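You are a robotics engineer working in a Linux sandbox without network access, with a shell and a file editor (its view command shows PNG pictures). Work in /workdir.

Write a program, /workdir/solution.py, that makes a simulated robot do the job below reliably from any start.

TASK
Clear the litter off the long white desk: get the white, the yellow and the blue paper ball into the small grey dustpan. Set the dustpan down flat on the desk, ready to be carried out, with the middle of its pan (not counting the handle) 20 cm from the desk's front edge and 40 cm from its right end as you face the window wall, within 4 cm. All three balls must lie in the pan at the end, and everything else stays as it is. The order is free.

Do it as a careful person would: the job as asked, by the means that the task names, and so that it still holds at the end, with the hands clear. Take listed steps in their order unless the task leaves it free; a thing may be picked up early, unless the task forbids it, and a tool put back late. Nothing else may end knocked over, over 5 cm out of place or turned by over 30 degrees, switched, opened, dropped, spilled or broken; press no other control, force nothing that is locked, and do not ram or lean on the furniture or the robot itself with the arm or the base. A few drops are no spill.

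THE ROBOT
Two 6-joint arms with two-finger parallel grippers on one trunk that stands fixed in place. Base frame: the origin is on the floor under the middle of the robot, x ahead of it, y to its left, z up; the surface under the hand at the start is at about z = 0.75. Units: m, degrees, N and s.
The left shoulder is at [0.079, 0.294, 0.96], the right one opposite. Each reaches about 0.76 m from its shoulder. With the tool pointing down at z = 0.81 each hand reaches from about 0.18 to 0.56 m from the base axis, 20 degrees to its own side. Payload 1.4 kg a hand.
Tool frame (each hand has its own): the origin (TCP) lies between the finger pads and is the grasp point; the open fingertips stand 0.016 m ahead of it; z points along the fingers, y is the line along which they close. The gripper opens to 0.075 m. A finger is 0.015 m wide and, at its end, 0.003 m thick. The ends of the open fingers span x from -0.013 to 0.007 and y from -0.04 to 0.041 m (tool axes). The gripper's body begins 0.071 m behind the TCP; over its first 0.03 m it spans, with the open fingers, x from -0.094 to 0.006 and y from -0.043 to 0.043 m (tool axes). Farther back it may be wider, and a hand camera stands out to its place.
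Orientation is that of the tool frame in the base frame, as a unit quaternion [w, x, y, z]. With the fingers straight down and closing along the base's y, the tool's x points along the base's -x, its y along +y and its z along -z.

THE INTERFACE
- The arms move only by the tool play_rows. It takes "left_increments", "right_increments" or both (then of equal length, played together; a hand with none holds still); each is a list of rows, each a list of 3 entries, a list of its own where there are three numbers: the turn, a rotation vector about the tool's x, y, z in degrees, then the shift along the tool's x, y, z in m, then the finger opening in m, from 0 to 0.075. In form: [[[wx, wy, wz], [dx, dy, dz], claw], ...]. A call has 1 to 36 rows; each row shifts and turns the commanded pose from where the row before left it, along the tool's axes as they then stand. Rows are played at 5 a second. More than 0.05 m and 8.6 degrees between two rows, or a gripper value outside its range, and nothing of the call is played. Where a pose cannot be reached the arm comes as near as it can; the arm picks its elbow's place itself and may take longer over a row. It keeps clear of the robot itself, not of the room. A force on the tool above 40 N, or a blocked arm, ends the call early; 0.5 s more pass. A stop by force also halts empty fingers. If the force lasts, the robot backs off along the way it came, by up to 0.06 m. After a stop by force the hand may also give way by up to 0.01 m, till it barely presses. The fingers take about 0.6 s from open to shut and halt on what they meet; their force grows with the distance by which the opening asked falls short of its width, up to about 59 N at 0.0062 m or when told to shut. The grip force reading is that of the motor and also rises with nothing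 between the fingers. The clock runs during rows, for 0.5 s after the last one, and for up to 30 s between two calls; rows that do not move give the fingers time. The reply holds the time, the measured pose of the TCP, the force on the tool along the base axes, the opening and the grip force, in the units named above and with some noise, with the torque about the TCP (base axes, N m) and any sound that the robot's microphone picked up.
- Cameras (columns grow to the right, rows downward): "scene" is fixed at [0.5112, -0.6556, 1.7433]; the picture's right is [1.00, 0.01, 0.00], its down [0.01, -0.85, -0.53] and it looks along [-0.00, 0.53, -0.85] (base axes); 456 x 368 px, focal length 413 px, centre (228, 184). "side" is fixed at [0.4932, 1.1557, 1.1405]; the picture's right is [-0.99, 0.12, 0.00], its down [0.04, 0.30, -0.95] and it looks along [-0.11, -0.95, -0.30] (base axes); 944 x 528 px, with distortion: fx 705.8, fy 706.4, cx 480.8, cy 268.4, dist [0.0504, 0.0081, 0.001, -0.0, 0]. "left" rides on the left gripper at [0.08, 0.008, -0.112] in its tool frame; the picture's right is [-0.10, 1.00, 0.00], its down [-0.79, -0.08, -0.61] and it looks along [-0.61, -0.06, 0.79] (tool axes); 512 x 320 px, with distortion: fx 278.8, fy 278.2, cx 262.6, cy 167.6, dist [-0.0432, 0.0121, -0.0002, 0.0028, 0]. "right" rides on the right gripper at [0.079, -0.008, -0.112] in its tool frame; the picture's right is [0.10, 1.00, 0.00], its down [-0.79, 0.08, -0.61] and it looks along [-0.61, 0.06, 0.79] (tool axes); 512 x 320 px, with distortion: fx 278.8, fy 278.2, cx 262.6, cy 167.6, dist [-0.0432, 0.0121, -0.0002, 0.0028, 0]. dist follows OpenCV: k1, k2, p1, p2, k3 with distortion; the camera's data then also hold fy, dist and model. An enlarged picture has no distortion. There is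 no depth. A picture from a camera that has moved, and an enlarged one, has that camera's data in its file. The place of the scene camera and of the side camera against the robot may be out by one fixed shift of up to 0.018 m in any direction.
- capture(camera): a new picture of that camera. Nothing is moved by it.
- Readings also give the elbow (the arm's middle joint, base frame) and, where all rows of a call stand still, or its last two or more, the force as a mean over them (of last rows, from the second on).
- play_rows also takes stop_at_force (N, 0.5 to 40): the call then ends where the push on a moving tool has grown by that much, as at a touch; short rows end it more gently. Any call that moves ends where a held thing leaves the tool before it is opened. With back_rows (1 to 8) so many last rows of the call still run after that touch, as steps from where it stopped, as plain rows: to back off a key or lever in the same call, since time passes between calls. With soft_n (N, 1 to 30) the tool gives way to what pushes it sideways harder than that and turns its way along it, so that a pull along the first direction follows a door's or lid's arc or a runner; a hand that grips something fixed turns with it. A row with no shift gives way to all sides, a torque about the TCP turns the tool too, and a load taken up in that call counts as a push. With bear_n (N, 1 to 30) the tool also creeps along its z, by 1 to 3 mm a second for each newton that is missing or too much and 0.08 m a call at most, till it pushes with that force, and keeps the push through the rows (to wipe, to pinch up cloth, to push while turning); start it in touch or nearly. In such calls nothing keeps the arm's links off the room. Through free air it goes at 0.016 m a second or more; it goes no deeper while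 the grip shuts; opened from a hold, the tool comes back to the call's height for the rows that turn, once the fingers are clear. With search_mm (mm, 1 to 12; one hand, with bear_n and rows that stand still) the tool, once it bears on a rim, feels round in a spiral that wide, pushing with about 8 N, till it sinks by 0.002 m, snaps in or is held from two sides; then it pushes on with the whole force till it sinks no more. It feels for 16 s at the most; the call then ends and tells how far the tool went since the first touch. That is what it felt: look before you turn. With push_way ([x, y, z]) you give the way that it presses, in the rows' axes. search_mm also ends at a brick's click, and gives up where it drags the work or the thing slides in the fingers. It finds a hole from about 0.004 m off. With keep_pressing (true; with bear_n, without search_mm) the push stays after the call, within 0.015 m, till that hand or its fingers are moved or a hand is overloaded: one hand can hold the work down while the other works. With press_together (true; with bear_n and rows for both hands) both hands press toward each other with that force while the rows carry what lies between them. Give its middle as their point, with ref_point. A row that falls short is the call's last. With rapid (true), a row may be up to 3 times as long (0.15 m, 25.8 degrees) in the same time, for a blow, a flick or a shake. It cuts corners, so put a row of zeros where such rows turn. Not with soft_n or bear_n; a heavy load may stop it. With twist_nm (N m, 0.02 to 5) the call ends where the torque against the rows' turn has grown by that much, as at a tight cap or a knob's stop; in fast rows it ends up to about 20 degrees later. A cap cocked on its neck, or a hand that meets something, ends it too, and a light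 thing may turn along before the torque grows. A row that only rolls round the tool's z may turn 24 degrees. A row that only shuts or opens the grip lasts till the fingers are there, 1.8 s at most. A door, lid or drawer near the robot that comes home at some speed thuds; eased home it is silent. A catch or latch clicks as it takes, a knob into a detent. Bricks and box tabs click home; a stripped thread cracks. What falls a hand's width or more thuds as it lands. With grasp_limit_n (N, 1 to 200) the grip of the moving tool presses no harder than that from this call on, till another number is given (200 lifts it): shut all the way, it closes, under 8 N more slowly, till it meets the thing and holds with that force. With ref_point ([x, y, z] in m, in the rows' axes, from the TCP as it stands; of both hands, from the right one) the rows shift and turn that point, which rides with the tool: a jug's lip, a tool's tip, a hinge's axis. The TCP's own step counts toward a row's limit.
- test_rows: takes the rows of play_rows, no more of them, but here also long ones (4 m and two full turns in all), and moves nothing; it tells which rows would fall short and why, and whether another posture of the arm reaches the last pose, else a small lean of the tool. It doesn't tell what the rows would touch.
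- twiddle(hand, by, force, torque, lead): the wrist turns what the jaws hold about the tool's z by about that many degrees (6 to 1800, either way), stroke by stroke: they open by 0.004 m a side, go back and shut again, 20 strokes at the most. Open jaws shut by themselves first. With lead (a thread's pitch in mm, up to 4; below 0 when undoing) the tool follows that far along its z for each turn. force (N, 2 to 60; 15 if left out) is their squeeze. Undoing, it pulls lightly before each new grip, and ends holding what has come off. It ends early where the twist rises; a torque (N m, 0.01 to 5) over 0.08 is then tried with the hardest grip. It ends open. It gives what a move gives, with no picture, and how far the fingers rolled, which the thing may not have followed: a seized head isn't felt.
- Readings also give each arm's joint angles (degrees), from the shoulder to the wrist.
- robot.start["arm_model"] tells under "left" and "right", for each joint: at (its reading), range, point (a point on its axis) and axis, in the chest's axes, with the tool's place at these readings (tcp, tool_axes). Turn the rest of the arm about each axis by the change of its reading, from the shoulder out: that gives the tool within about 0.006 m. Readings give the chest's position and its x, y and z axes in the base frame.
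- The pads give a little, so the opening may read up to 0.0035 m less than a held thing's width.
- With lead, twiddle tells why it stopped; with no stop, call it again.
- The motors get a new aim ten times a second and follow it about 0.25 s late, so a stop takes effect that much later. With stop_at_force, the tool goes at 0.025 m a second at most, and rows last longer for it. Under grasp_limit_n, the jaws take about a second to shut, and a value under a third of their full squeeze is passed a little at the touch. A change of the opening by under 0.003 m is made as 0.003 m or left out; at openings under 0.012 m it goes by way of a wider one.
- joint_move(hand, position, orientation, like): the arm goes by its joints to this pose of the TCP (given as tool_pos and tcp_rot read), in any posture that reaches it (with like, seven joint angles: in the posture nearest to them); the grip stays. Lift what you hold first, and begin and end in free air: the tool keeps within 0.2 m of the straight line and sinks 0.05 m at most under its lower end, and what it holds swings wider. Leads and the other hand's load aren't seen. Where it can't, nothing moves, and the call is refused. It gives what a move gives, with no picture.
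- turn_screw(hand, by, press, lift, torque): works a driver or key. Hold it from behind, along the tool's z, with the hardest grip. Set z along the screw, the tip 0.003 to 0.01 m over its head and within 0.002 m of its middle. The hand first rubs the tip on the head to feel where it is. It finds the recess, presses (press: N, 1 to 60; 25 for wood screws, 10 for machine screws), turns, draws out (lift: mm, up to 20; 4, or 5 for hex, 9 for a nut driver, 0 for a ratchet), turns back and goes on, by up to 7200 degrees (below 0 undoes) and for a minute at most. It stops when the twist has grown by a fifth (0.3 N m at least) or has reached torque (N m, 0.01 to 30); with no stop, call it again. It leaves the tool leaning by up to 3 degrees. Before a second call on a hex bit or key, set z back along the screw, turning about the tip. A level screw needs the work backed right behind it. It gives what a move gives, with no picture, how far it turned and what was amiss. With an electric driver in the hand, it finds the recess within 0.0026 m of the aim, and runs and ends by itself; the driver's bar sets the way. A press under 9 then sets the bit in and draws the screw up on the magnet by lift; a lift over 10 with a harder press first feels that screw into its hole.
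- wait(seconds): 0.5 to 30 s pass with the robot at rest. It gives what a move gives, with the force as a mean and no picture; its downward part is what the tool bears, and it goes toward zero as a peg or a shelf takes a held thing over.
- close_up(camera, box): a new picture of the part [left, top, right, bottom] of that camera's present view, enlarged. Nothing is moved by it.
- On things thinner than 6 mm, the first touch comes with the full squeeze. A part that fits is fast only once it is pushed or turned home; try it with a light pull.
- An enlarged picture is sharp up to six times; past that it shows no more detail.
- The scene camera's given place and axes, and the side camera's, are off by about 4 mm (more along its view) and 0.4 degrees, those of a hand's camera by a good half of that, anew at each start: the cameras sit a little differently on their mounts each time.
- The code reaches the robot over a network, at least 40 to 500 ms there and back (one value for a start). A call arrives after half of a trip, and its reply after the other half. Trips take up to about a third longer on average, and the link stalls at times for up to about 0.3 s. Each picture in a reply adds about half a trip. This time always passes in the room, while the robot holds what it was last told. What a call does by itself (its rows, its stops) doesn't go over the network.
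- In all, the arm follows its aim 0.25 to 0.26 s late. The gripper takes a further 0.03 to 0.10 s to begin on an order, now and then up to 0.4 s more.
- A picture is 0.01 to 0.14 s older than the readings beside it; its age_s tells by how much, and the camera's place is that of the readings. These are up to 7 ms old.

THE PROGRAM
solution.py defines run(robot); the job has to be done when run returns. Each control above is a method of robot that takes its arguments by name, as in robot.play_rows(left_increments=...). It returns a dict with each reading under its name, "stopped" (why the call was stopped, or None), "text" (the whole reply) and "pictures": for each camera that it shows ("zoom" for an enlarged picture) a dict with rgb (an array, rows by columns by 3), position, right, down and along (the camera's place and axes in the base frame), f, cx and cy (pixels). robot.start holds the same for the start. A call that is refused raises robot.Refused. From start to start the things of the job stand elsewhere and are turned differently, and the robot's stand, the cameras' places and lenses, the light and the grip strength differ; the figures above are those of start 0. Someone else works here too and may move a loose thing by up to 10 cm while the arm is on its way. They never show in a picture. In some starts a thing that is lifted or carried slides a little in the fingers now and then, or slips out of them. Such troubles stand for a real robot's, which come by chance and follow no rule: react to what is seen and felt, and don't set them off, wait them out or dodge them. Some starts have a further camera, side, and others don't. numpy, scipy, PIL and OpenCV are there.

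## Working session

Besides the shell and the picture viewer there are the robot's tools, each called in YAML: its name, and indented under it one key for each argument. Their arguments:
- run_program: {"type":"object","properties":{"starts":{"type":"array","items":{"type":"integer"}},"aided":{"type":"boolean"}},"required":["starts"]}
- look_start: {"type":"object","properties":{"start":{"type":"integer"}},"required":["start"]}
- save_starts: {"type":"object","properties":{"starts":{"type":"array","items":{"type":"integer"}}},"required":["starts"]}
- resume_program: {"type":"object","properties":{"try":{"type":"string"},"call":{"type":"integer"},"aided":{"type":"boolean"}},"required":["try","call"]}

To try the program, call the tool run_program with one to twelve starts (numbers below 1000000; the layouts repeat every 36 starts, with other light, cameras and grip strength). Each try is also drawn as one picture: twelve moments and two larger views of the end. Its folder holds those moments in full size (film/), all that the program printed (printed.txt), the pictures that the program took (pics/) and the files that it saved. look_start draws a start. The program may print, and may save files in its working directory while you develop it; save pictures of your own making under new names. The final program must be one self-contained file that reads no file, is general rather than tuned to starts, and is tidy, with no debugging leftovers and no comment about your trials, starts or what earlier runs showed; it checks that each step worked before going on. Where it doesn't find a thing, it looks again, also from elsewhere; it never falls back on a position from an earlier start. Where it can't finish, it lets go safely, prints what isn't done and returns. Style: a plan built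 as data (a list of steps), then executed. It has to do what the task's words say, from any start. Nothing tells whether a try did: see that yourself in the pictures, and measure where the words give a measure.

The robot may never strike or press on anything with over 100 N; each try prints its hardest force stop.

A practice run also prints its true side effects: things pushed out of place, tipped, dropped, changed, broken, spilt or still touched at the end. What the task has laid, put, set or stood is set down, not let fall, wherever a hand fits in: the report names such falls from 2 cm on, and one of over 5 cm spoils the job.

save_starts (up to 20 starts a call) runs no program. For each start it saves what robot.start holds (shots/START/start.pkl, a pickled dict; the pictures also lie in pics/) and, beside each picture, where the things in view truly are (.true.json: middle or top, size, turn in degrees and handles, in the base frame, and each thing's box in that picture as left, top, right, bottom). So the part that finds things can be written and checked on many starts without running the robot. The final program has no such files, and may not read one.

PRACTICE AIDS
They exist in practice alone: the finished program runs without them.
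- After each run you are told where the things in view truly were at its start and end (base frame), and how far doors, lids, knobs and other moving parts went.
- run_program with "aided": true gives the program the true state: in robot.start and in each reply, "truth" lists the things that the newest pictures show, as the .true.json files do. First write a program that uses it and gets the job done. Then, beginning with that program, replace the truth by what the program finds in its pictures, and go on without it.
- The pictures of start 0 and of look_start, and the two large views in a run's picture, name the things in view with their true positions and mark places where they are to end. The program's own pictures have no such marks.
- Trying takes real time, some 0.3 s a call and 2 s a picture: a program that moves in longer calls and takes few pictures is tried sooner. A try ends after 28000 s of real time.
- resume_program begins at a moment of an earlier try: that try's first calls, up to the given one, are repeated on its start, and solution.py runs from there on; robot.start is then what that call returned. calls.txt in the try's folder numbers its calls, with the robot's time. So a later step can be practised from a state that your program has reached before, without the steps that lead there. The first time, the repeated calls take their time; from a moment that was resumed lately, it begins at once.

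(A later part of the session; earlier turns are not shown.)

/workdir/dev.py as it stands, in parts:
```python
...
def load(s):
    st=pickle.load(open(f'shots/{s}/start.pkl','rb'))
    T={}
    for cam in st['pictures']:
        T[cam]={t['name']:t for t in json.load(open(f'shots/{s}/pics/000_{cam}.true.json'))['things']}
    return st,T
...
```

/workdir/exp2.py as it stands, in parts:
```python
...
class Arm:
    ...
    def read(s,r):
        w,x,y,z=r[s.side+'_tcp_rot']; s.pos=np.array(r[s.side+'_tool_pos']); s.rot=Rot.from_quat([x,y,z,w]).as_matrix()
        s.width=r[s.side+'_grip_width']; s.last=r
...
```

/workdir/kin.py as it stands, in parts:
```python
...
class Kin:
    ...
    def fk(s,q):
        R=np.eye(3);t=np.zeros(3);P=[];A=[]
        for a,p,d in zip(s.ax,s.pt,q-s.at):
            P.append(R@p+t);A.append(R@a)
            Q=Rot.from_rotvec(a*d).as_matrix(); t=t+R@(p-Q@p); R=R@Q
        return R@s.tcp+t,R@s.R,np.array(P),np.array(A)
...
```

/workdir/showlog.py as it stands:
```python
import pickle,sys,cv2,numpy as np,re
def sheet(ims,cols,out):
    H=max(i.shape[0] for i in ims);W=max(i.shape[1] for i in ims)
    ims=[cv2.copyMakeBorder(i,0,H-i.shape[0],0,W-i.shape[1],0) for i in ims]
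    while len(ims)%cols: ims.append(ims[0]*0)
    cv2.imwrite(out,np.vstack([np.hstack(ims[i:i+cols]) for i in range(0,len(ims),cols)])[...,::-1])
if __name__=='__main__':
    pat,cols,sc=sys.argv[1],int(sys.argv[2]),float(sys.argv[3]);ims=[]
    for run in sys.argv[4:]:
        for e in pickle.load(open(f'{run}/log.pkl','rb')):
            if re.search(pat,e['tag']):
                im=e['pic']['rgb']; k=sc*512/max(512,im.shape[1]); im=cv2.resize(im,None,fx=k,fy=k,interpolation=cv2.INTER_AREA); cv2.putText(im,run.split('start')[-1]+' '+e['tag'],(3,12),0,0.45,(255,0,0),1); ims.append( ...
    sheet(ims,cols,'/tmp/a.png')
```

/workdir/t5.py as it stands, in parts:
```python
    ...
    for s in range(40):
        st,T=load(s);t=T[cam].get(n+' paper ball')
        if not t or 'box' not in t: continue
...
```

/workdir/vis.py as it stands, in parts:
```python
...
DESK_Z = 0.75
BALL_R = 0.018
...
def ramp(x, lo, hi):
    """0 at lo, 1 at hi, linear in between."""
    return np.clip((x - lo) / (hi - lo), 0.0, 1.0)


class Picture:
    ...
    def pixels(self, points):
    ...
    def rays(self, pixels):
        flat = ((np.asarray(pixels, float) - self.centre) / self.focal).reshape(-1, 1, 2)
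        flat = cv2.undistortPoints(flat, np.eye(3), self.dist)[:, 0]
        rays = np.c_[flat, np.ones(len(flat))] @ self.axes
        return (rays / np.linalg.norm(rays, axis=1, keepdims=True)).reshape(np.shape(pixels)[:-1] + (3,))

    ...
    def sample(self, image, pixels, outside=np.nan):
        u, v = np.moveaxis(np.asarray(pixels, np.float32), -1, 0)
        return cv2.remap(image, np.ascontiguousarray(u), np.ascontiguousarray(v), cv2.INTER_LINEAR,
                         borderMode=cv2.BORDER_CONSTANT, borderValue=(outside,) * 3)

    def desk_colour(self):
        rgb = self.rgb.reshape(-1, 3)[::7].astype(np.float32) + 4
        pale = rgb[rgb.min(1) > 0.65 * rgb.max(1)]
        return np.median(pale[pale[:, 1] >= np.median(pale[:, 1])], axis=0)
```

```bash
cd /workdir; cat > vis_ball.py <<'E'


def blur(image, sigma):
    return cv2.GaussianBlur(image, (0, 0), sigma)


def disc(radius, inner=-1.0):
    n = int(np.ceil(radius)) + 1
    r = np.hypot(*np.mgrid[-n:n + 1, -n:n + 1])
    kernel = (ramp(r, radius + 0.5, radius - 0.5) * ramp(r, inner - 0.5, inner + 0.5)).astype(np.float32)
    return kernel / kernel.sum()


def paper_map(rgb, desk, colour):
    """How much each pixel looks like crumpled paper of this colour, from 0 to 1."""
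    log = np.log(blur((rgb.astype(np.float32) + 4) / desk, 0.7))
    light, red, blue = log[..., 1], log[..., 0] - log[..., 1], log[..., 2] - log[..., 1]
    red, blue = blur(red, 0.8), blur(blue, 0.8)
    fine = light - blur(light, 2.5)
    slope = np.hypot(cv2.Sobel(fine, -1, 1, 0), cv2.Sobel(fine, -1, 0, 1)) / 8
    grain = np.percentile(slope, 25)
    creases = ramp(slope, 0.002 + 2.0 * grain, 0.010 + 3.5 * grain).astype(np.float32)
    creases = cv2.morphologyEx(creases, cv2.MORPH_CLOSE, cv2.getStructuringElement(cv2.MORPH_ELLIPSE, (5, 5)))
    if colour == "yellow":
        hue = ramp(blue, -0.28, -0.45) * ramp(red, -0.06, 0.02) * ramp(red, 0.32, 0.22)
        return (hue * (0.4 + 0.6 * creases)).astype(np.float32)
    if colour == "blue":
        hue = ramp(blue - red, 0.07, 0.16) * ramp(blue - red, 0.62, 0.45) * ramp(blue, -0.02, 0.03)
        return (hue * ramp(light, -1.7, -1.3) * creases).astype(np.float32)
    hue = ramp(blue - red, 0.15, 0.08) * ramp(blue - red, -0.24, -0.14) * ramp(np.abs(red + blue), 0.2, 0.1)
    pale = (hue * ramp(light, -1.25, -0.85)).astype(np.float32)
    return cv2.erode(pale, np.ones((3, 3))) * creases


def find_balls(picture, colour, near, reach):
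    """Round patches of that paper within reach of a point: (score, pixel) pairs, the best first."""
    radius = BALL_R * picture.focal[0] / np.linalg.norm(near - picture.position)
    scale = min(14.0 / radius, 1.6)
    rgb = cv2.resize(picture.rgb, None, fx=scale, fy=scale,
                     interpolation=cv2.INTER_AREA if scale < 1 else cv2.INTER_CUBIC)
    paper = paper_map(rgb, picture.desk_colour(), colour)
    found = []
    for size in radius * scale * np.array([0.72, 0.85, 1.0, 1.18, 1.4]):
        inside = cv2.filter2D(paper, -1, disc(0.92 * size), borderType=cv2.BORDER_CONSTANT)
        around = cv2.filter2D(paper, -1, disc(1.7 * size, 1.2 * size), borderType=cv2.BORDER_REPLICATE)
        score = inside - 1.2 * around
        peaks = (score > 0.2) & (score == cv2.dilate(score, np.ones((9, 9))))
        for v, u in zip(*np.nonzero(peaks)):
            rows, cols = np.mgrid[:paper.shape[0], :paper.shape[1]]
            c = np.array([u, v], float)
            for _ in range(2):
                w = paper * (np.hypot(cols - c[0], rows - c[1]) < 1.15 * size)
                c = np.array([(w * cols).sum(), (w * rows).sum()]) / w.sum()
            pixel = (c + 0.5) / scale - 0.5
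            ray = picture.rays(pixel)
            if np.linalg.norm(np.cross(near - picture.position, ray)) < reach:
                found.append((float(score[v, u]), pixel, size / scale))
    found.sort(key=lambda f: -f[0])
    return [f for i, f in enumerate(found) if all(np.linalg.norm(f[1] - g[1]) > g[2] for g in found[:i])]
E
cat > t6.py <<'E'
from dev import pickle,glob,np,sys
exec(open('vis.py').read()+open('vis_ball.py').read())
from showlog import sheet
import time
runs=sorted(glob.glob('runs/00[56]_*'))
OBS=[];tiles=[]
for run in runs:
    for e in pickle.load(open(run+'/log.pkl','rb')):
        if 'ball' not in e['tag'] or e['cam']!='left' or e['tag'][-1] not in '12345': continue
        P=Picture(e['pic'])
        for c in ('white','yellow','blue'):
            t=e['truth'].get(c+' paper ball')
            if not t: continue
            X=np.array(t['centre']); px=P.pixels(X)
            main=e['tag'].startswith(c)
            if not(0<px[0]<512 and -10<px[1]<230): continue
            f=find_balls(P,c,X,0.05)
            OBS.append(dict(run=run,tag=e['tag'],c=c,main=main,f=f,X=X,e={k:v for k,v in e.items() if k!='pic'},P={k:v for k,v in e['pic'].items()}))
            if main and c==sys.argv[1]:
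                im=P.rgb.copy()
                for i,(s,p,r) in enumerate(f[:2]):
                    cv2.circle(im,tuple(p.round().astype(int)),int(r),(255,0,0) if i==0 else (0,255,0),1)
                p=f[0][1] if f else px
                im=cv2.getRectSubPix(im,(130,130),tuple(map(float,p)))
                cv2.putText(im,run.split('start')[1]+':'+e['tag'][-1]+' '+' '.join('%.2f'%g[0] for g in f[:2]),(1,10),0,0.35,(255,255,0),1);tiles.append(im)
pickle.dump(OBS,open('/tmp/obs.pkl','wb'))
sheet(tiles,10,'/tmp/a.png')
E
time python3 t6.py white
```

```text
real	0m40.382s
user	0m38.630s
sys	0m0.805s
```

View /tmp/a.png

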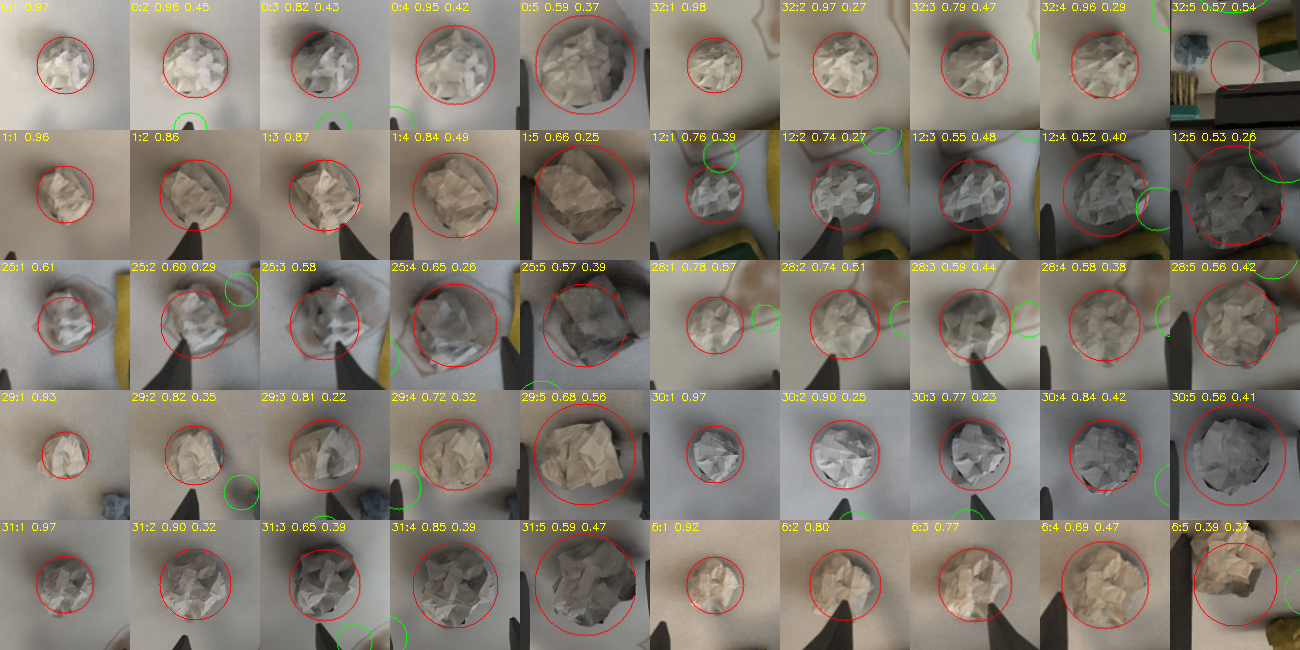

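```bash
cd /workdir; cat > t7.py <<'E'
from dev import pickle,glob,np,sys,load
exec(open('vis.py').read()+open('vis_ball.py').read())
from kin import Kin
OBS=pickle.load(open('/tmp/obs.pkl','rb'))
for run in sorted({o['run'] for o in OBS}):
    st,_=load(int(run.split('start')[1]));K=Kin(st,'left')
    O=[o for o in OBS if o['run']==run and o['f'] and o['f'][0][0]>0.6 and o['tag'][-1] in '1234']
    for o in O:
        o['pic']=Picture(o['P']);o['ray']=o['pic'].rays(o['f'][0][1])
        o['q']=np.radians(np.array(o['e']['q'])[K.k]);o['fk']=K.fk(o['q'])
    def resid(o,w,d):
        Q=Rot.from_rotvec(w).as_matrix();c=o['e']['pos']+d+Q@(o['pic'].position-o['e']['pos']);r=Q@o['ray']
        v=o['X']-c; v=v-r*(v@r); return (o['pic'].axes[:2]@v)*1000
    print(run,len(O))
    for c in ('white','yellow','blue'):
        S=[o for o in O if o['tag'].startswith(c)]
        if len(S)<3: continue
        s=least_squares(lambda x:np.r_[np.concatenate([resid(o,x[:3],x[3:]) for o in S]),x[:3]*20,x[3:]*100],np.zeros(6),loss='soft_l1',f_scale=1.5)
        q=np.degrees(S[-1]['q']).round()
        print('   ',c[0],len(S),'w',np.degrees(s.x[:3]).round(1),'d',(s.x[3:]*1000).round(1),'res',np.median(np.abs(s.fun[:-6])).round(1),q)
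    def joint(o,x):
        p,R,P,A=o['fk']; w=A.T@x[:6]+R@x[9:12]; d=np.cross(A,p-P).T@x[:6]+R@x[6:9]; return w,d
    for name,pr in (('joint',[20]*6+[1e5]*6),('joint+tool',[20]*6+[100]*3+[20]*3),('tool',[1e5]*6+[100]*3+[20]*3)):
        s=least_squares(lambda x:np.r_[np.concatenate([resid(o,*joint(o,x)) for o in O]),x*pr],np.zeros(12),loss='soft_l1',f_scale=1.5)
        print('   ',name,np.degrees(s.x[:6]).round(1),(s.x[6:9]*1000).round(),np.degrees(s.x[9:]).round(1),'res',np.percentile(np.abs(s.fun[:-12]),[50,90]).round(1))
E
python3 t7.py
```

```text
runs/005_start0 22
    w 10 w [ 0.6 -0.9  2.1] d [ 0.  -1.2  5.6] res 0.5 [17. 40. 87. 38. 90.  0.]
    y 4 w [ 0.3 -1.1  2.9] d [ 2.6 -4.3  1.4] res 0.1 [22. 66. 44. 41. 90.  0.]
    b 8 w [ 0.5 -0.6  3.5] d [ 1.6 -4.4  2.6] res 0.3 [12. 67. 40. 47. 90.  0.]
    joint [ 0.5 -0.  -0.6  0.1  1.5  2.5] [ 0. -0. -0.] [-0. -0. -0.] res [0.7 1.5]
    joint+tool [ 0.4 -0.2  0.   0.8  1.6  1.3] [-5. -2.  0.] [ 0.  -2.  -1.2] res [0.5 1.5]
    tool [ 0. -0.  0.  0.  0.  0.] [-3. -3. -2.] [-1.6 -1.  -2.3] res [0.6 1.8]
runs/005_start32 17
    w 11 w [-1.9 -4.6  2.7] d [-1.3 -1.8  2.4] res 1.0 [10. 66. 40. 58. 90.  0.]
    y 4 w [-3.8 -4.2  4.1] d [-4.1 -7.3  9.9] res 0.4 [24. 69. 43. 24. 90.  0.]
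    joint [ 0.6  1.  -4.5  2.7  1.1  3.7] [ 0.  0. -0.] [ 0. -0. -0.] res [2.  3.8]
    joint+tool [ 1.1  0.9 -5.2  1.  -4.1  1.5] [20. 19. -0.] [-5.8  0.  -2.5] res [0.8 2.6]
    tool [ 0. -0. -0. -0. -0.  0.] [-6. -6. -3.] [-0.9 -3.7 -2.5] res [1.7 5.2]
runs/006_start1 20
    w 11 w [1.4 3.  2.2] d [-0.   1.9  0. ] res 0.6 [29. 49. 76. 42. 90.  0.]
    y 4 w [0.5 1.6 2.9] d [ 0.7  2.4 -9.8] res 0.5 [26. 72. 41. 21. 90.  0.]
    b 5 w [1.2 1.9 4. ] d [-3.4 -0.4  0.5] res 0.3 [15. 51. 70. 45. 90.  0.]
    joint [-0.5  2.8 -5.4  5.8 -0.2  2. ] [-0. -0.  0.] [-0.  0.  0.] res [0.9 2.3]
    joint+tool [-1.   2.  -2.4  4.  -0.6  1. ] [-9. -5. -4.] [-1.1 -0.2 -0.7] res [0.5 2.7]
    tool [-0.  0.  0.  0.  0.  0.] [1. 2. 1.] [-0.4  2.8 -2.3] res [1.  4.4]
runs/006_start12 18
    w 6 w [-0.   1.6  2.7] d [-5.5 -5.8  0.5] res 0.5 [ 4. 58. 59. 49. 90.  0.]
    y 8 w [0.2 2.5 0.2] d [-0.2  3.2 -4.9] res 0.5 [23. 64. 48. 39. 90.  0.]
    b 4 w [-0.7  2.1  1.3] d [-4.4 -0.9 -2.6] res 0.8 [12. 70. 41. 29. 90.  0.]
    joint [-0.4 -0.3  1.   0.2 -1.   1.4] [-0. -0. -0.] [-0.  0. -0.] res [1.1 3.4]
    joint+tool [-0.7 -0.4  1.9  0.5 -0.7  0.7] [-7. -4. -2.] [ 0.4 -1.  -0.4] res [1.  3.4]
    tool [-0.  0.  0.  0.  0.  0.] [ 5.  0. -0.] [ 0.9  1.2 -1.7] res [1.1 3.4]
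runs/006_start25 22
    w 10 w [2.2 3.5 0.4] d [-7.  -4.1  4.3] res 1.6 [ 4. 41. 89. 36. 90.  0.]
    y 4 w [ 1.2  2.3 -0.8] d [-8.1 12.3  5.1] res 0.2 [26. 59. 56. 51. 91.  0.]
    b 8 w [ 2.   3.5 -0.6] d [-0.6  1.  -4.5] res 0.9 [17. 50. 75. 36. 88.  1.]
    joint [-0.5  0.9 -2.   3.8 -0.4 -1.7] [-0. -0.  0.] [-0.  0.  0.] res [2.1 4.2]
    joint+tool [-3.7  0.8 -0.8  4.6 -3.7 -1.3] [-11. -19.  -1.] [-3.6 -0.9  2.3] res [1.6 3.9]
    tool [-0.  0.  0.  0.  0. -0.] [ 6.  3. -1.] [0.3 3.  0.8] res [2.2 4.6]
runs/006_start28 17
    w 7 w [-2.6  5.5  2.3] d [-1.   2.5  4. ] res 1.6 [ 9. 51. 72. 44. 90.  0.]
    y 7 w [0.1 5.5 1.8] d [-7.2  9.1  0.1] res 1.5 [22. 64. 46. 45. 90.  0.]
    b 3 w [-2.   3.   2.3] d [-15.5  11.6  -7. ] res 0.2 [20. 65. 48. 23. 93.  3.]
    joint [-1.7  4.1 -9.4 10.9 -2.8  1.8] [ 0.  0. -0.] [-0. -0. -0.] res [1.4 3.7]
    joint+tool [-1.9  3.4 -4.5  7.3 -3.7  0.8] [-12.  -0. -13.] [-1.1 -0.6 -0.8] res [0.8 3.6]
    tool [-0.  0.  0.  0. -0.  0.] [12. 11. -7.] [ 4.6  3.9 -3.8] res [1.6 5.9]
runs/006_start29 20
    w 9 w [ 0.1 -0.2 -1.4] d [ 0.1 -2.8  4.6] res 0.5 [22. 49. 76. 41. 90.  0.]
    y 4 w [ 1.7 -1.  -0. ] d [-4.2 -1.3  2.4] res 0.4 [22. 75. 35. 21. 90.  0.]
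    b 7 w [ 1.7 -1.1 -1.7] d [-5.  -5.3  5.8] res 0.5 [17. 66. 42. 55. 90.  0.]
    joint [ 0.3  0.4 -1.8  1.6 -0.4 -1.6] [ 0. -0. -0.] [-0. -0.  0.] res [1.1 2.5]
    joint+tool [-0.3  0.6 -1.4  1.1 -0.1 -0.8] [ 1. -7. -6.] [-0.2 -0.2  1.2] res [0.6 1.9]
    tool [-0.  0.  0.  0.  0. -0.] [ 0. -3. -6.] [-0.4 -0.3  2.1] res [0.7 2.3]
runs/006_start30 23
    w 11 w [-2.8 -0.2  1.5] d [3.8 3.8 1.2] res 1.1 [11. 51. 72. 43. 91.  0.]
    y 4 w [-2.1 -0.9  1.7] d [ 1.4 -2.5  2.2] res 0.1 [13. 74. 36. 25. 90.  0.]
    b 8 w [-2.6 -1.6  1.4] d [ 2.7  3.9 -0.5] res 0.4 [-3. 65. 46. 47. 90.  0.]
    joint [-0.5 -0.1 -0.2 -0.3 -1.1  2.4] [ 0.  0. -0.] [ 0. -0. -0.] res [1.  3.1]
    joint+tool [ 1.1 -0.1  0.1 -1.   0.4  1.2] [ 1. 13.  2.] [ 1.9 -0.1 -2. ] res [0.7 2. ]
    tool [ 0. -0. -0. -0. -0.  0.] [-3.  2.  1.] [ 1.6 -1.  -2.5] res [0.8 2.4]
runs/006_start31 17
    w 9 w [-1.5 -3.8  0.3] d [ 4.2 -2.9  5.3] res 0.5 [  6.  26. 115.  25.  90.   0.]
    y 4 w [-1.3 -2.4  0.3] d [ 6.9 -6.4  0.6] res 0.4 [22. 47. 79. 40. 90.  0.]
    b 4 w [ 0.1 -3.3  0.5] d [ 1.7 -0.5  5.3] res 0.1 [-3. 51. 72. 44. 90.  0.]
    joint [-0.7 -0.5 -0.6 -0.5 -1.9  0.2] [ 0. -0. -0.] [-0. -0.  0.] res [1.6 3.7]
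    joint+tool [-0.9  0.8 -1.6  0.4  0.1  0.1] [ 2. -8. -5.] [ 1.2 -3.1  0.3] res [0.8 1.9]
    tool [-0.  0. -0. -0.  0.  0.] [-4. -1. -3.] [ 1.2 -4.5 -0.4] res [0.9 2.7]
runs/006_start6 26
    w 10 w [ 5.8  3.9 -2.5] d [ 2.4  4.1 -9.6] res 2.1 [27. 64. 48. 48. 90.  0.]
    y 8 w [ 5.5 -2.4  0.2] d [ -6.7   5.8 -22.1] res 1.4 [25. 69. 44. 17. 91.  0.]
    b 8 w [4.3 2.7 0.8] d [ -5.9   3.6 -13.8] res 1.3 [17. 67. 51. 15. 90. -1.]
    joint [ 0.3  2.  -1.8  2.8  2.  -2.6] [-0.  0. -0.] [0. 0. 0.] res [2.4 7.1]
    joint+tool [ 0.   2.5  1.1  3.9  0.4 -1.1] [-35.   1.  -7.] [-2.3 -2.   1. ] res [1.7 6. ]
    tool [ 0.  0.  0.  0.  0. -0.] [15.  3.  4.] [-2.8  3.9  3. ] res [2.  7.5]
```

```bash
cd /workdir; cat > vis_desk.py <<'E'


def top_view(picture, x_range, y_range, cell, z):
    """The picture laid onto a level plane (rows: x, columns: y), as log colour against the desk's."""
    xs, ys = np.arange(*x_range, cell), np.arange(*y_range, cell)
    grid = np.stack(np.broadcast_arrays(xs[:, None], ys[None, :], z), -1)
    log = np.log((picture.rgb.astype(np.float32) + 4) / picture.desk_colour())
    return xs, ys, picture.sample(blur(log, 0.7), picture.pixels(grid))


def desk_edge(view, across, along, keep):
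    """The longest straight edge that has bare desk on its rising side: (offset, slope, length)."""
    cell = across[1] - across[0]
    light, tint = view[..., 1], view[..., 0] - view[..., 2]
    step = np.roll(light, -2, 0) - np.roll(light, 2, 0)
    ripple = np.abs(light - cv2.blur(light, (5, 5)))
    bare = ramp(ripple, 0.04, 0.015) * ramp(light, -1.0, -0.7) * ramp(np.abs(tint), 0.25, 0.15)
    bare = np.roll(cv2.blur(np.nan_to_num(bare), (3, 9)), -9, 0)
    votes = np.nan_to_num((ramp(step, 0.03, 0.10) + 0.2 * ramp(step, 0.1, 1.0)) * bare * keep).astype(np.float32)
    best = (0.0, 0.0, 0.0)
    for slope in np.linspace(-0.12, 0.12, 49):
        shear = np.array([[1, 0, 0], [slope, 1, slope * along[0] / cell]])
        lines = cv2.warpAffine(votes, shear, votes.shape[::-1], flags=cv2.INTER_LINEAR | cv2.WARP_INVERSE_MAP)
        length = np.convolve(lines.sum(1) * cell, [0.25, 0.5, 0.25], "same")
        if length.max() > best[2]:
            best = (across[length.argmax()], slope, length.max())
    return best


def find_desk(picture):
    """The desk's front right corner and the desk's turn, or None."""
    xs, ys, view = top_view(picture, (0.0, 0.9), (-0.95, 0.6), 0.003, DESK_Z)
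    front, slope, length = desk_edge(view, xs, ys, (xs < 0.5)[:, None])
    if length < 0.4:
        return None
    on_desk = xs[None, :] > front + slope * ys[:, None] + 0.02
    end, end_slope, length = desk_edge(view.transpose(1, 0, 2), ys, xs, on_desk)
    if length < 0.3 or abs(slope + end_slope) > 0.06:
        return None
    corner = np.linalg.solve([[1, -slope], [-end_slope, 1]], [front, end])
    return np.r_[corner, np.arctan((end_slope - slope) / 2)], length
E
cat > t8.py <<'E'
from dev import pickle,glob,np,sys,load
exec(open('vis.py').read()+open('vis_ball.py').read()+open('vis_desk.py').read())
def test(name,pic,T):
    d=T['long desk top']['top'];r=find_desk(Picture(pic))
    if r is None: print(name,'NONE');return
    c,l=r; a=c[2]; g=c[:2]+np.array([[np.cos(a),-np.sin(a)],[np.sin(a),np.cos(a)]])@[.2,.4]
    print(name,((g-[d[0]-.17,d[1]-.18])*1000).round().astype(int),'%.1f %.2f'%(np.degrees(a),l),end=' | ')
for s in range(40):
    st,T=load(s);test(s,st['pictures']['scene'],T['scene'])
print()
for run in sorted(glob.glob('runs/00[56]_*')):
    e=pickle.load(open(run+'/log.pkl','rb'))[0];test(run[9:],e['pic'],e['truth'])
E
time python3 t8.py
```

```text
0 NONE
1 [27 -6] -0.7 0.54 | 2 [-3 -9] 0.1 0.51 | 3 NONE
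4 NONE
5 NONE
6 NONE
7 NONE
8 [ 20 -10] 0.4 0.47 | 9 [-16 -30] -0.1 0.30 | 10 [ -5 -20] 0.0 0.53 | 11 NONE
12 [ -8 -31] 0.0 0.64 | 13 [ -6 -44] -0.7 0.56 | 14 NONE
15 NONE
16 NONE
17 NONE
18 [  -8 1050] 1.3 0.38 | 19 NONE
20 [-14 -10] 0.0 0.60 | 21 [ -5 -33] 0.1 0.55 | 22 [ 11 -26] -0.1 0.49 | 23 [-16 -17] -0.6 0.63 | 24 [  0 -27] -1.0 0.58 | 25 [ 0 11] 0.1 0.63 | 26 NONE
27 [ -9 -23] -0.3 0.63 | 28 NONE
29 [ -8 -16] 0.0 0.49 | 30 [-15   0] 0.3 0.54 | 31 NONE
32 [ 4 -1] 0.1 0.59 | 33 [-6 -8] 0.4 0.34 | 34 NONE
35 [ -2 -14] 0.0 0.52 | 36 [-4 -1] -0.1 0.46 | 37 [10  1] -0.4 0.63 | 38 [-5 11] -0.4 0.40 | 39 [-14   1] 0.1 0.54 | 
start0 NONE
start32 [-3 -1] 0.3 0.66 | start1 [ 21 -10] -0.3 0.58 | start12 [-10 -34] 0.3 0.64 | start25 [ 0 11] 0.1 0.63 | start28 NONE
start29 [ -8 -16] 0.0 0.43 | start30 [-15   0] 0.3 0.62 | start31 NONE
start6 NONE
real	0m4.836s
user	0m6.069s
sys	0m1.123s
```

```bash
cd /workdir; cat > t9.py <<'E'
from dev import pickle,glob,np,sys,load
from showlog import sheet
exec(open('vis.py').read()+open('vis_ball.py').read()+open('vis_desk.py').read())
ims=[]
for s in (0,3,4,5,6,7,11,14,15,16,17,18,19,26,28,31,34,9):
    st,T=load(s);d=T['scene']['long desk top']['top'];P=Picture(st['pictures']['scene'])
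    xs,ys,v=top_view(P,(d[0]-.45,d[0]+.33),(d[1]-.58-.15,d[1]-.58+.25),0.003,0.75)
    im=np.nan_to_num(np.clip((v+1.3)/1.5*255,0,255)).astype(np.uint8)[::-1,::-1].copy()
    im=cv2.resize(im,None,fx=1.4,fy=1.4);cv2.putText(im,str(s),(3,14),0,.5,(255,0,0));ims.append(im)
sheet(ims,9,'/tmp/a.png')
E
python3 t9.py
```

```text
(no output)
```

View /tmp/a.png

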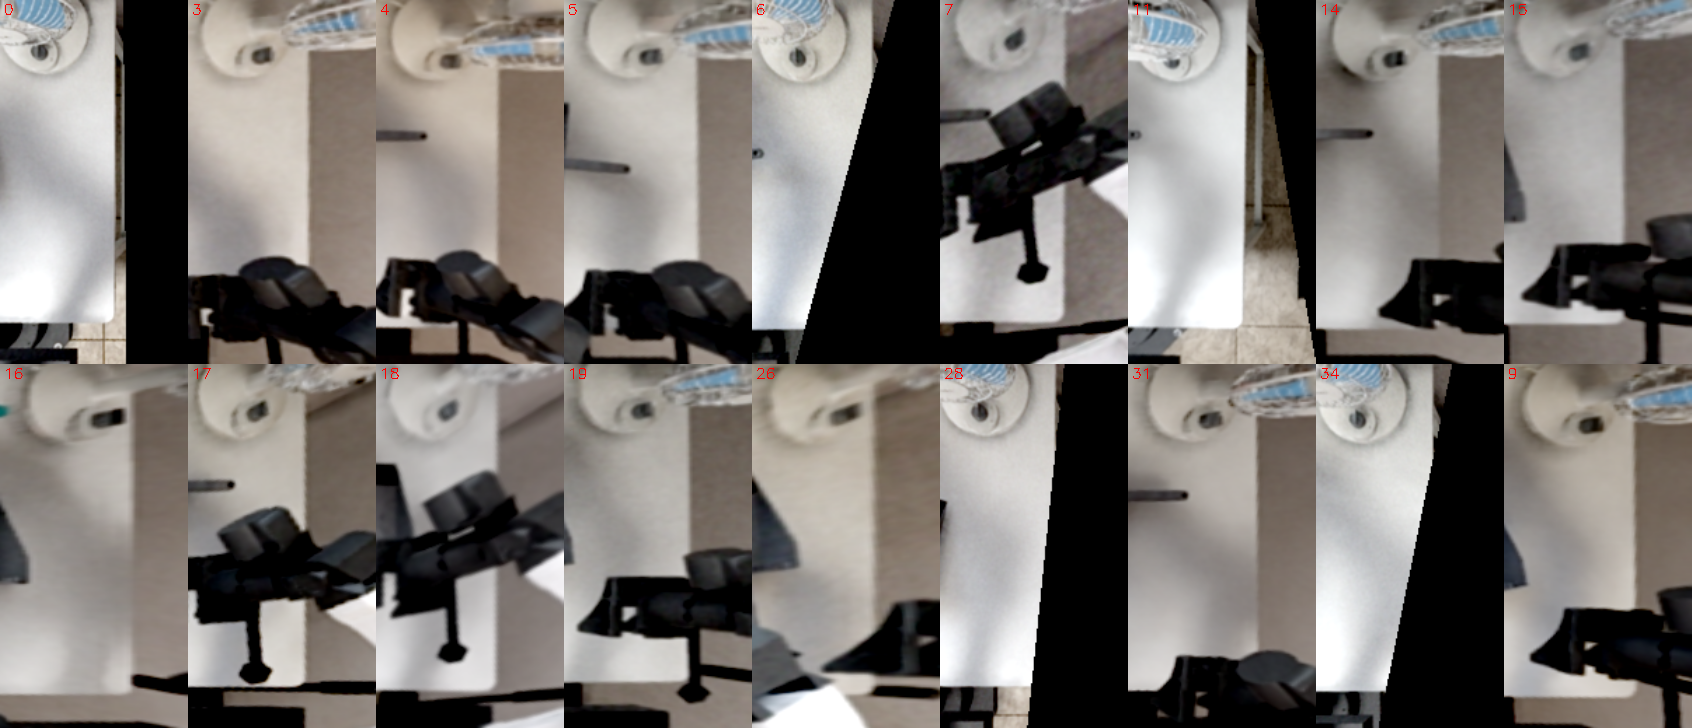

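```bash
cd /workdir && ls && cat kin.py && cat exp2.py
```

```text
dev.py
exp1.py
exp2.py
grid.py
kin.py
mont.py
pics
runs
shots
showlog.py
solution.py
start0
t1.py
t2.py
t3.py
t4.py
t5.py
t6.py
t7.py
t8.py
t9.py
tab.py
vis.py
vis_ball.py
vis_desk.py
import numpy as np
from scipy.spatial.transform import Rotation as Rot, Slerp
class Kin:
    def __init__(s,start,side):
        m=start['arm_model'][side]; k=[i for i in range(7) if m['range'][i][1]>m['range'][i][0]]
        s.k=k
        o=np.array(start['chest position']);
        s.at=np.radians(np.array(m['at'])[k]); s.lim=np.radians(np.array(m['range'])[k])
        s.pt=np.array(m['point'])[k]+o; s.ax=np.array(m['axis'])[k]; s.ax/=np.linalg.norm(s.ax,axis=1,keepdims=True)
        s.tcp=np.array(m['tcp'])+o; s.R=Rot.from_matrix(np.array(m['tool_axes']).T).as_matrix()
    def fk(s,q):
        R=np.eye(3);t=np.zeros(3);P=[];A=[]
        for a,p,d in zip(s.ax,s.pt,q-s.at):
            P.append(R@p+t);A.append(R@a)
            Q=Rot.from_rotvec(a*d).as_matrix(); t=t+R@(p-Q@p); R=R@Q
        return R@s.tcp+t,R@s.R,np.array(P),np.array(A)
    def ik(s,p,R,q=None,margin=0):
        q=s.at.copy() if q is None else q.copy()
        m=np.radians(margin)
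        for i in range(80):
            x,Q,P,A=s.fk(q)
            e=np.r_[p-x,0.3*Rot.from_matrix(R@Q.T).as_rotvec()]
            if np.linalg.norm(e)<2e-4:break
            J=np.vstack([np.cross(A,x-P).T,0.3*A.T])
            dq=J.T@np.linalg.solve(J@J.T+1e-4*np.eye(6),e)
            q=np.clip(q+dq*min(1,0.3/np.abs(dq).max()),s.lim[:,0]+m,s.lim[:,1]-m)
        return q,np.linalg.norm(e)
DOWN=np.diag([-1.,1,-1])
def toolR(az,tilt,roll=0):
    return (Rot.from_euler('z',az,degrees=True)*Rot.from_euler('y',-tilt,degrees=True)*Rot.from_euler('z',roll,degrees=True)).as_matrix()@DOWN
import pickle
DESK_Z=0.75
LOG=[]
class Arm:
    def __init__(s,robot,side):
        s.robot,s.side=robot,side; s.kin=Kin(robot.start,side); s.read(robot.start); s.aim,s.aimR=s.pos,s.rot; s.grip=0.075
        s.base=s.kin.pt[0][:2]
    def read(s,r):
        w,x,y,z=r[s.side+'_tcp_rot']; s.pos=np.array(r[s.side+'_tool_pos']); s.rot=Rot.from_quat([x,y,z,w]).as_matrix()
        s.width=r[s.side+'_grip_width']; s.last=r
    def play(s,rows,**k):
        for i in range(0,len(rows),36):
            r=s.robot.play_rows(**{s.side+'_increments':rows[i:i+36]},**k); s.read(r)
            extra={a:b for a,b in r.items() if not a.startswith(('left_','right_','chest','truth','pictures','text','clock','stopped')) and 'allow a turn' not in a}
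            if r['stopped'] or extra: print('   !!',r['stopped'],extra)
            if r['stopped']: s.aim,s.aimR=s.pos,s.rot; return False
        return True
    def move(s,way,step=0.04,turn=7,**k):
        rows=[]
        for p1,R1 in way:
            p1=np.array(p1,float); w=Rot.from_matrix(s.aimR.T@R1).as_rotvec(degrees=True)
            n=int(max(1,np.ceil(np.linalg.norm(p1-s.aim)/step),np.ceil(np.linalg.norm(w)/turn)));R=s.aimR
            for i in range(n):
                rows.append([list(w/n),list(R.T@(p1-s.aim)/n),s.grip]); R=R@Rot.from_rotvec(w/n,degrees=True).as_matrix()
            s.aim,s.aimR=p1,R1
        ok=s.play(rows,**k)
        if np.linalg.norm(s.pos-s.aim)>0.025: print('   resync',s.pos-s.aim); s.aim=s.pos
        return ok
    def settle(s,p,tol=0.002,n=3):
        for i in range(n):
            e=p-s.pos
            if np.linalg.norm(e)<tol:break
            if not s.move([(s.aim+e,s.aimR)]): break
        return (s.pos-p)*1000
    def fingers(s,g,**k):
        s.grip=g; return s.play([[[0,0,0],[0,0,0],g]]*2,**k)
    def az(s,p): return np.degrees(np.arctan2(p[1]-s.base[1],p[0]-s.base[0]))
    def pose(s,p,tilt,yaw=None):
        a=s.az(p); return np.array(p,float),toolR(a,tilt,0 if yaw is None else yaw-a)
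    def tilt_for(s,pts,yaw=None,lo=10,hi=52):
        for elbow,top in ((38,min(hi,44)),(28,min(hi,48)),(18,hi)):
            for t in range(lo,top+1,2):
                ok=True
                for p in pts:
                    q,e=s.kin.ik(p,s.pose(pts[0],t,yaw)[1],margin=2)
                    ok&= e<1e-3 and np.degrees(q[2])>elbow
                if ok: return t
        return hi
    def park(s):
        sg=1 if s.side=='left' else -1
        p=np.r_[s.base+0.28*np.array([np.cos(.9),sg*np.sin(.9)]),0.97]
        s.move([s.pose(p,15)],step=0.048,turn=8)
def snap(robot,tag,cam,box=None,arm=None):
    r=robot.close_up(camera=cam,box=box) if box else robot.capture(camera=cam)
    p=list(r['pictures'].values())[0]
    LOG.append(dict(tag=tag,cam=cam,pic=p,truth={t['name']:t for t in r['truth']},pos=arm and arm.pos,rot=arm and arm.rot,q=arm and arm.last[arm.side+'_joint angles'],width=arm and arm.width))
    return LOG[-1]['truth']
def proj(p,X):
    c=np.array([p['right'],p['down'],p['along']])@(np.array(X)-p['position']); return np.array([p['cx'],p['cy']])+p['f']*c[:2]/c[2]
def zoom_on(robot,tag,X,half):
    p=robot.start['pictures']['scene']; c=proj(p,X); h=half*p['f']/np.linalg.norm(p['position']-X)
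    return snap(robot,tag,'scene',[int(max(0,c[0]-h)),int(max(0,c[1]-h*.8)),int(min(456,c[0]+h)),int(min(368,c[1]+h*.8))])
def run(robot):
    try: job(robot)
    finally: pickle.dump(LOG,open('log.pkl','wb'))
def job(robot):
    np.set_printoptions(precision=3,suppress=True)
    L,Rt=Arm(robot,'left'),Arm(robot,'right')
    L.park();Rt.park()
    T=snap(robot,'park','scene')
    d=T['long desk top']['top']; goal=np.array([d[0]-0.17,d[1]-0.18,0.75])
    zoom_on(robot,'pan',np.array(T['dustpan']['top']),0.27)
    zoom_on(robot,'balls',np.array([d[0],d[1]+0.1,0.75]),0.3)
    pan=np.array(T['dustpan']['top']);pan[2]=0.75;yaw=T['dustpan']['yaw']; Z=lambda a:Rot.from_euler('z',a,degrees=True).as_matrix()
    g=pan+Z(yaw)@[-0.135,0,0.047]; t=Rt.tilt_for([g,g+[0,0,0.07]],yaw,lo=0); _,R=Rt.pose(g,t,yaw)
    print('pan tilt',t)
    Rt.move([(g+[0,0,0.10]-0.03*R[:,2],R)]); snap(robot,'pan_hover1','right',arm=Rt)
    Rt.move([(g+[0,0,0.05],R)]); snap(robot,'pan_hover2','right',arm=Rt)
    Rt.move([(g,R)],step=0.015); print(Rt.settle(g)); snap(robot,'pan_at','right',arm=Rt)
    Rt.fingers(0,grasp_limit_n=200); print('handle width',Rt.width,Rt.last['right_contact_force'],(Rt.pos-g)*1000)
    def pr(T): print('   pan',T.get('dustpan',{}).get('top'),{k:T.get('small dustpan',{}).get(k) for k in('yaw','tilt','foot_top_z')},Rt.pos,Rt.width)
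    pr(snap(robot,'pan_grip','right',arm=Rt))
    up=np.array([0,0,0.018]); Rt.move([(g+up,R)],step=0.01);pr(snap(robot,'pan_up','right',arm=Rt))
    mid=pan+Z(yaw)@[0.017,0,0]; way=[]
    for f in np.linspace(0,1,9)[1:]:
        a=(90-yaw)*f**2; way.append((mid+(goal-mid)*f+Z(a)@(g-mid)+up,Z(a)@R))
    Rt.move(way,step=0.02,turn=4);pr(snap(robot,'pan_there','right',arm=Rt)); snap(robot,'pan_there','side')
    Rt.move([(way[-1][0]-up,way[-1][1])],step=0.008);print(Rt.settle(way[-1][0]-up));pr(snap(robot,'pan_down','right',arm=Rt))
    Rt.fingers(0.075); Rt.move([(Rt.aim+[0,0,0.1],Rt.aimR)],step=0.025); Rt.park()
    T=snap(robot,'park2','scene');pr(T);print('goal',goal)
    names=sorted([n for n in T if 'ball' in n],key=lambda n:np.linalg.norm(T[n]['centre'][:2]-L.base))
    for n,v in zip(names,(-0.06,0,0.06)):
        T2=snap(robot,'pre','scene') if n!=names[0] else T
        T.update(T2)
        b=np.array(T[n]['centre']);g=b+[0,0,0.001]; t=L.tilt_for([g,g+[0,0,0.04]],lo=14); _,R=L.pose(g,t); print(n,'tilt',t)
        L.grip=0.064
        L.move([(g-0.11*R[:,2]+[0,0,0.06],R),(g-0.11*R[:,2],R)]);snap(robot,n+' 1','left',arm=L)
        for k,dy in ((2,0.04),(3,-0.04)):
            L.move([(g+[0,0,0.02]-0.04*R[:,2]+dy*R[:,1],R)]);snap(robot,n+' %d'%k,'left',arm=L)
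        L.move([(g+[0,0,0.03],R)]);snap(robot,n+' 4','left',arm=L)
        L.move([(g,R)],step=0.012);print(L.settle(g),L.last['left_contact_force']);snap(robot,n+' 5','left',arm=L)
        L.fingers(0,grasp_limit_n=15);print('width',L.width,L.last['left_finger_force'])
        T2=snap(robot,n+' 6','left',arm=L); print('   held',T2.get(n,{}).get('centre'),L.pos)
        pan=np.array(T['dustpan']['top']);pan[2]=g[2]+0.005;yaw=T['dustpan']['yaw']
        spot=pan+Z(yaw)@[0.03,v,0];gate=pan+Z(yaw)@[0.17,v*.5,0];up=np.array([0,0,0.04])
        t2=L.tilt_for([spot,spot+up],lo=14);_,R2=L.pose(spot,t2);print('place tilt',t2)
        L.move([(g+up,R)],step=0.015);L.move([(gate+up,R2),(spot+up,R2)],step=0.025,turn=5)
        T2=snap(robot,n+' 7','left',arm=L); print('   over',T2.get(n,{}).get('centre'),L.pos,L.width)
        L.move([(spot,R2)],step=0.012);print(L.settle(spot))
        T2=snap(robot,n+' 8','left',arm=L); print('   down',T2.get(n,{}).get('centre'),L.pos,L.width)
        L.fingers(0.055);L.move([(spot+[0,0,0.07]-0.03*R2[:,2],R2)],step=0.025);L.park()
    T=zoom_on(robot,'end',goal,0.27); pr(T)
    for n in names: print(n,T.get(n,{}).get('centre'))
```

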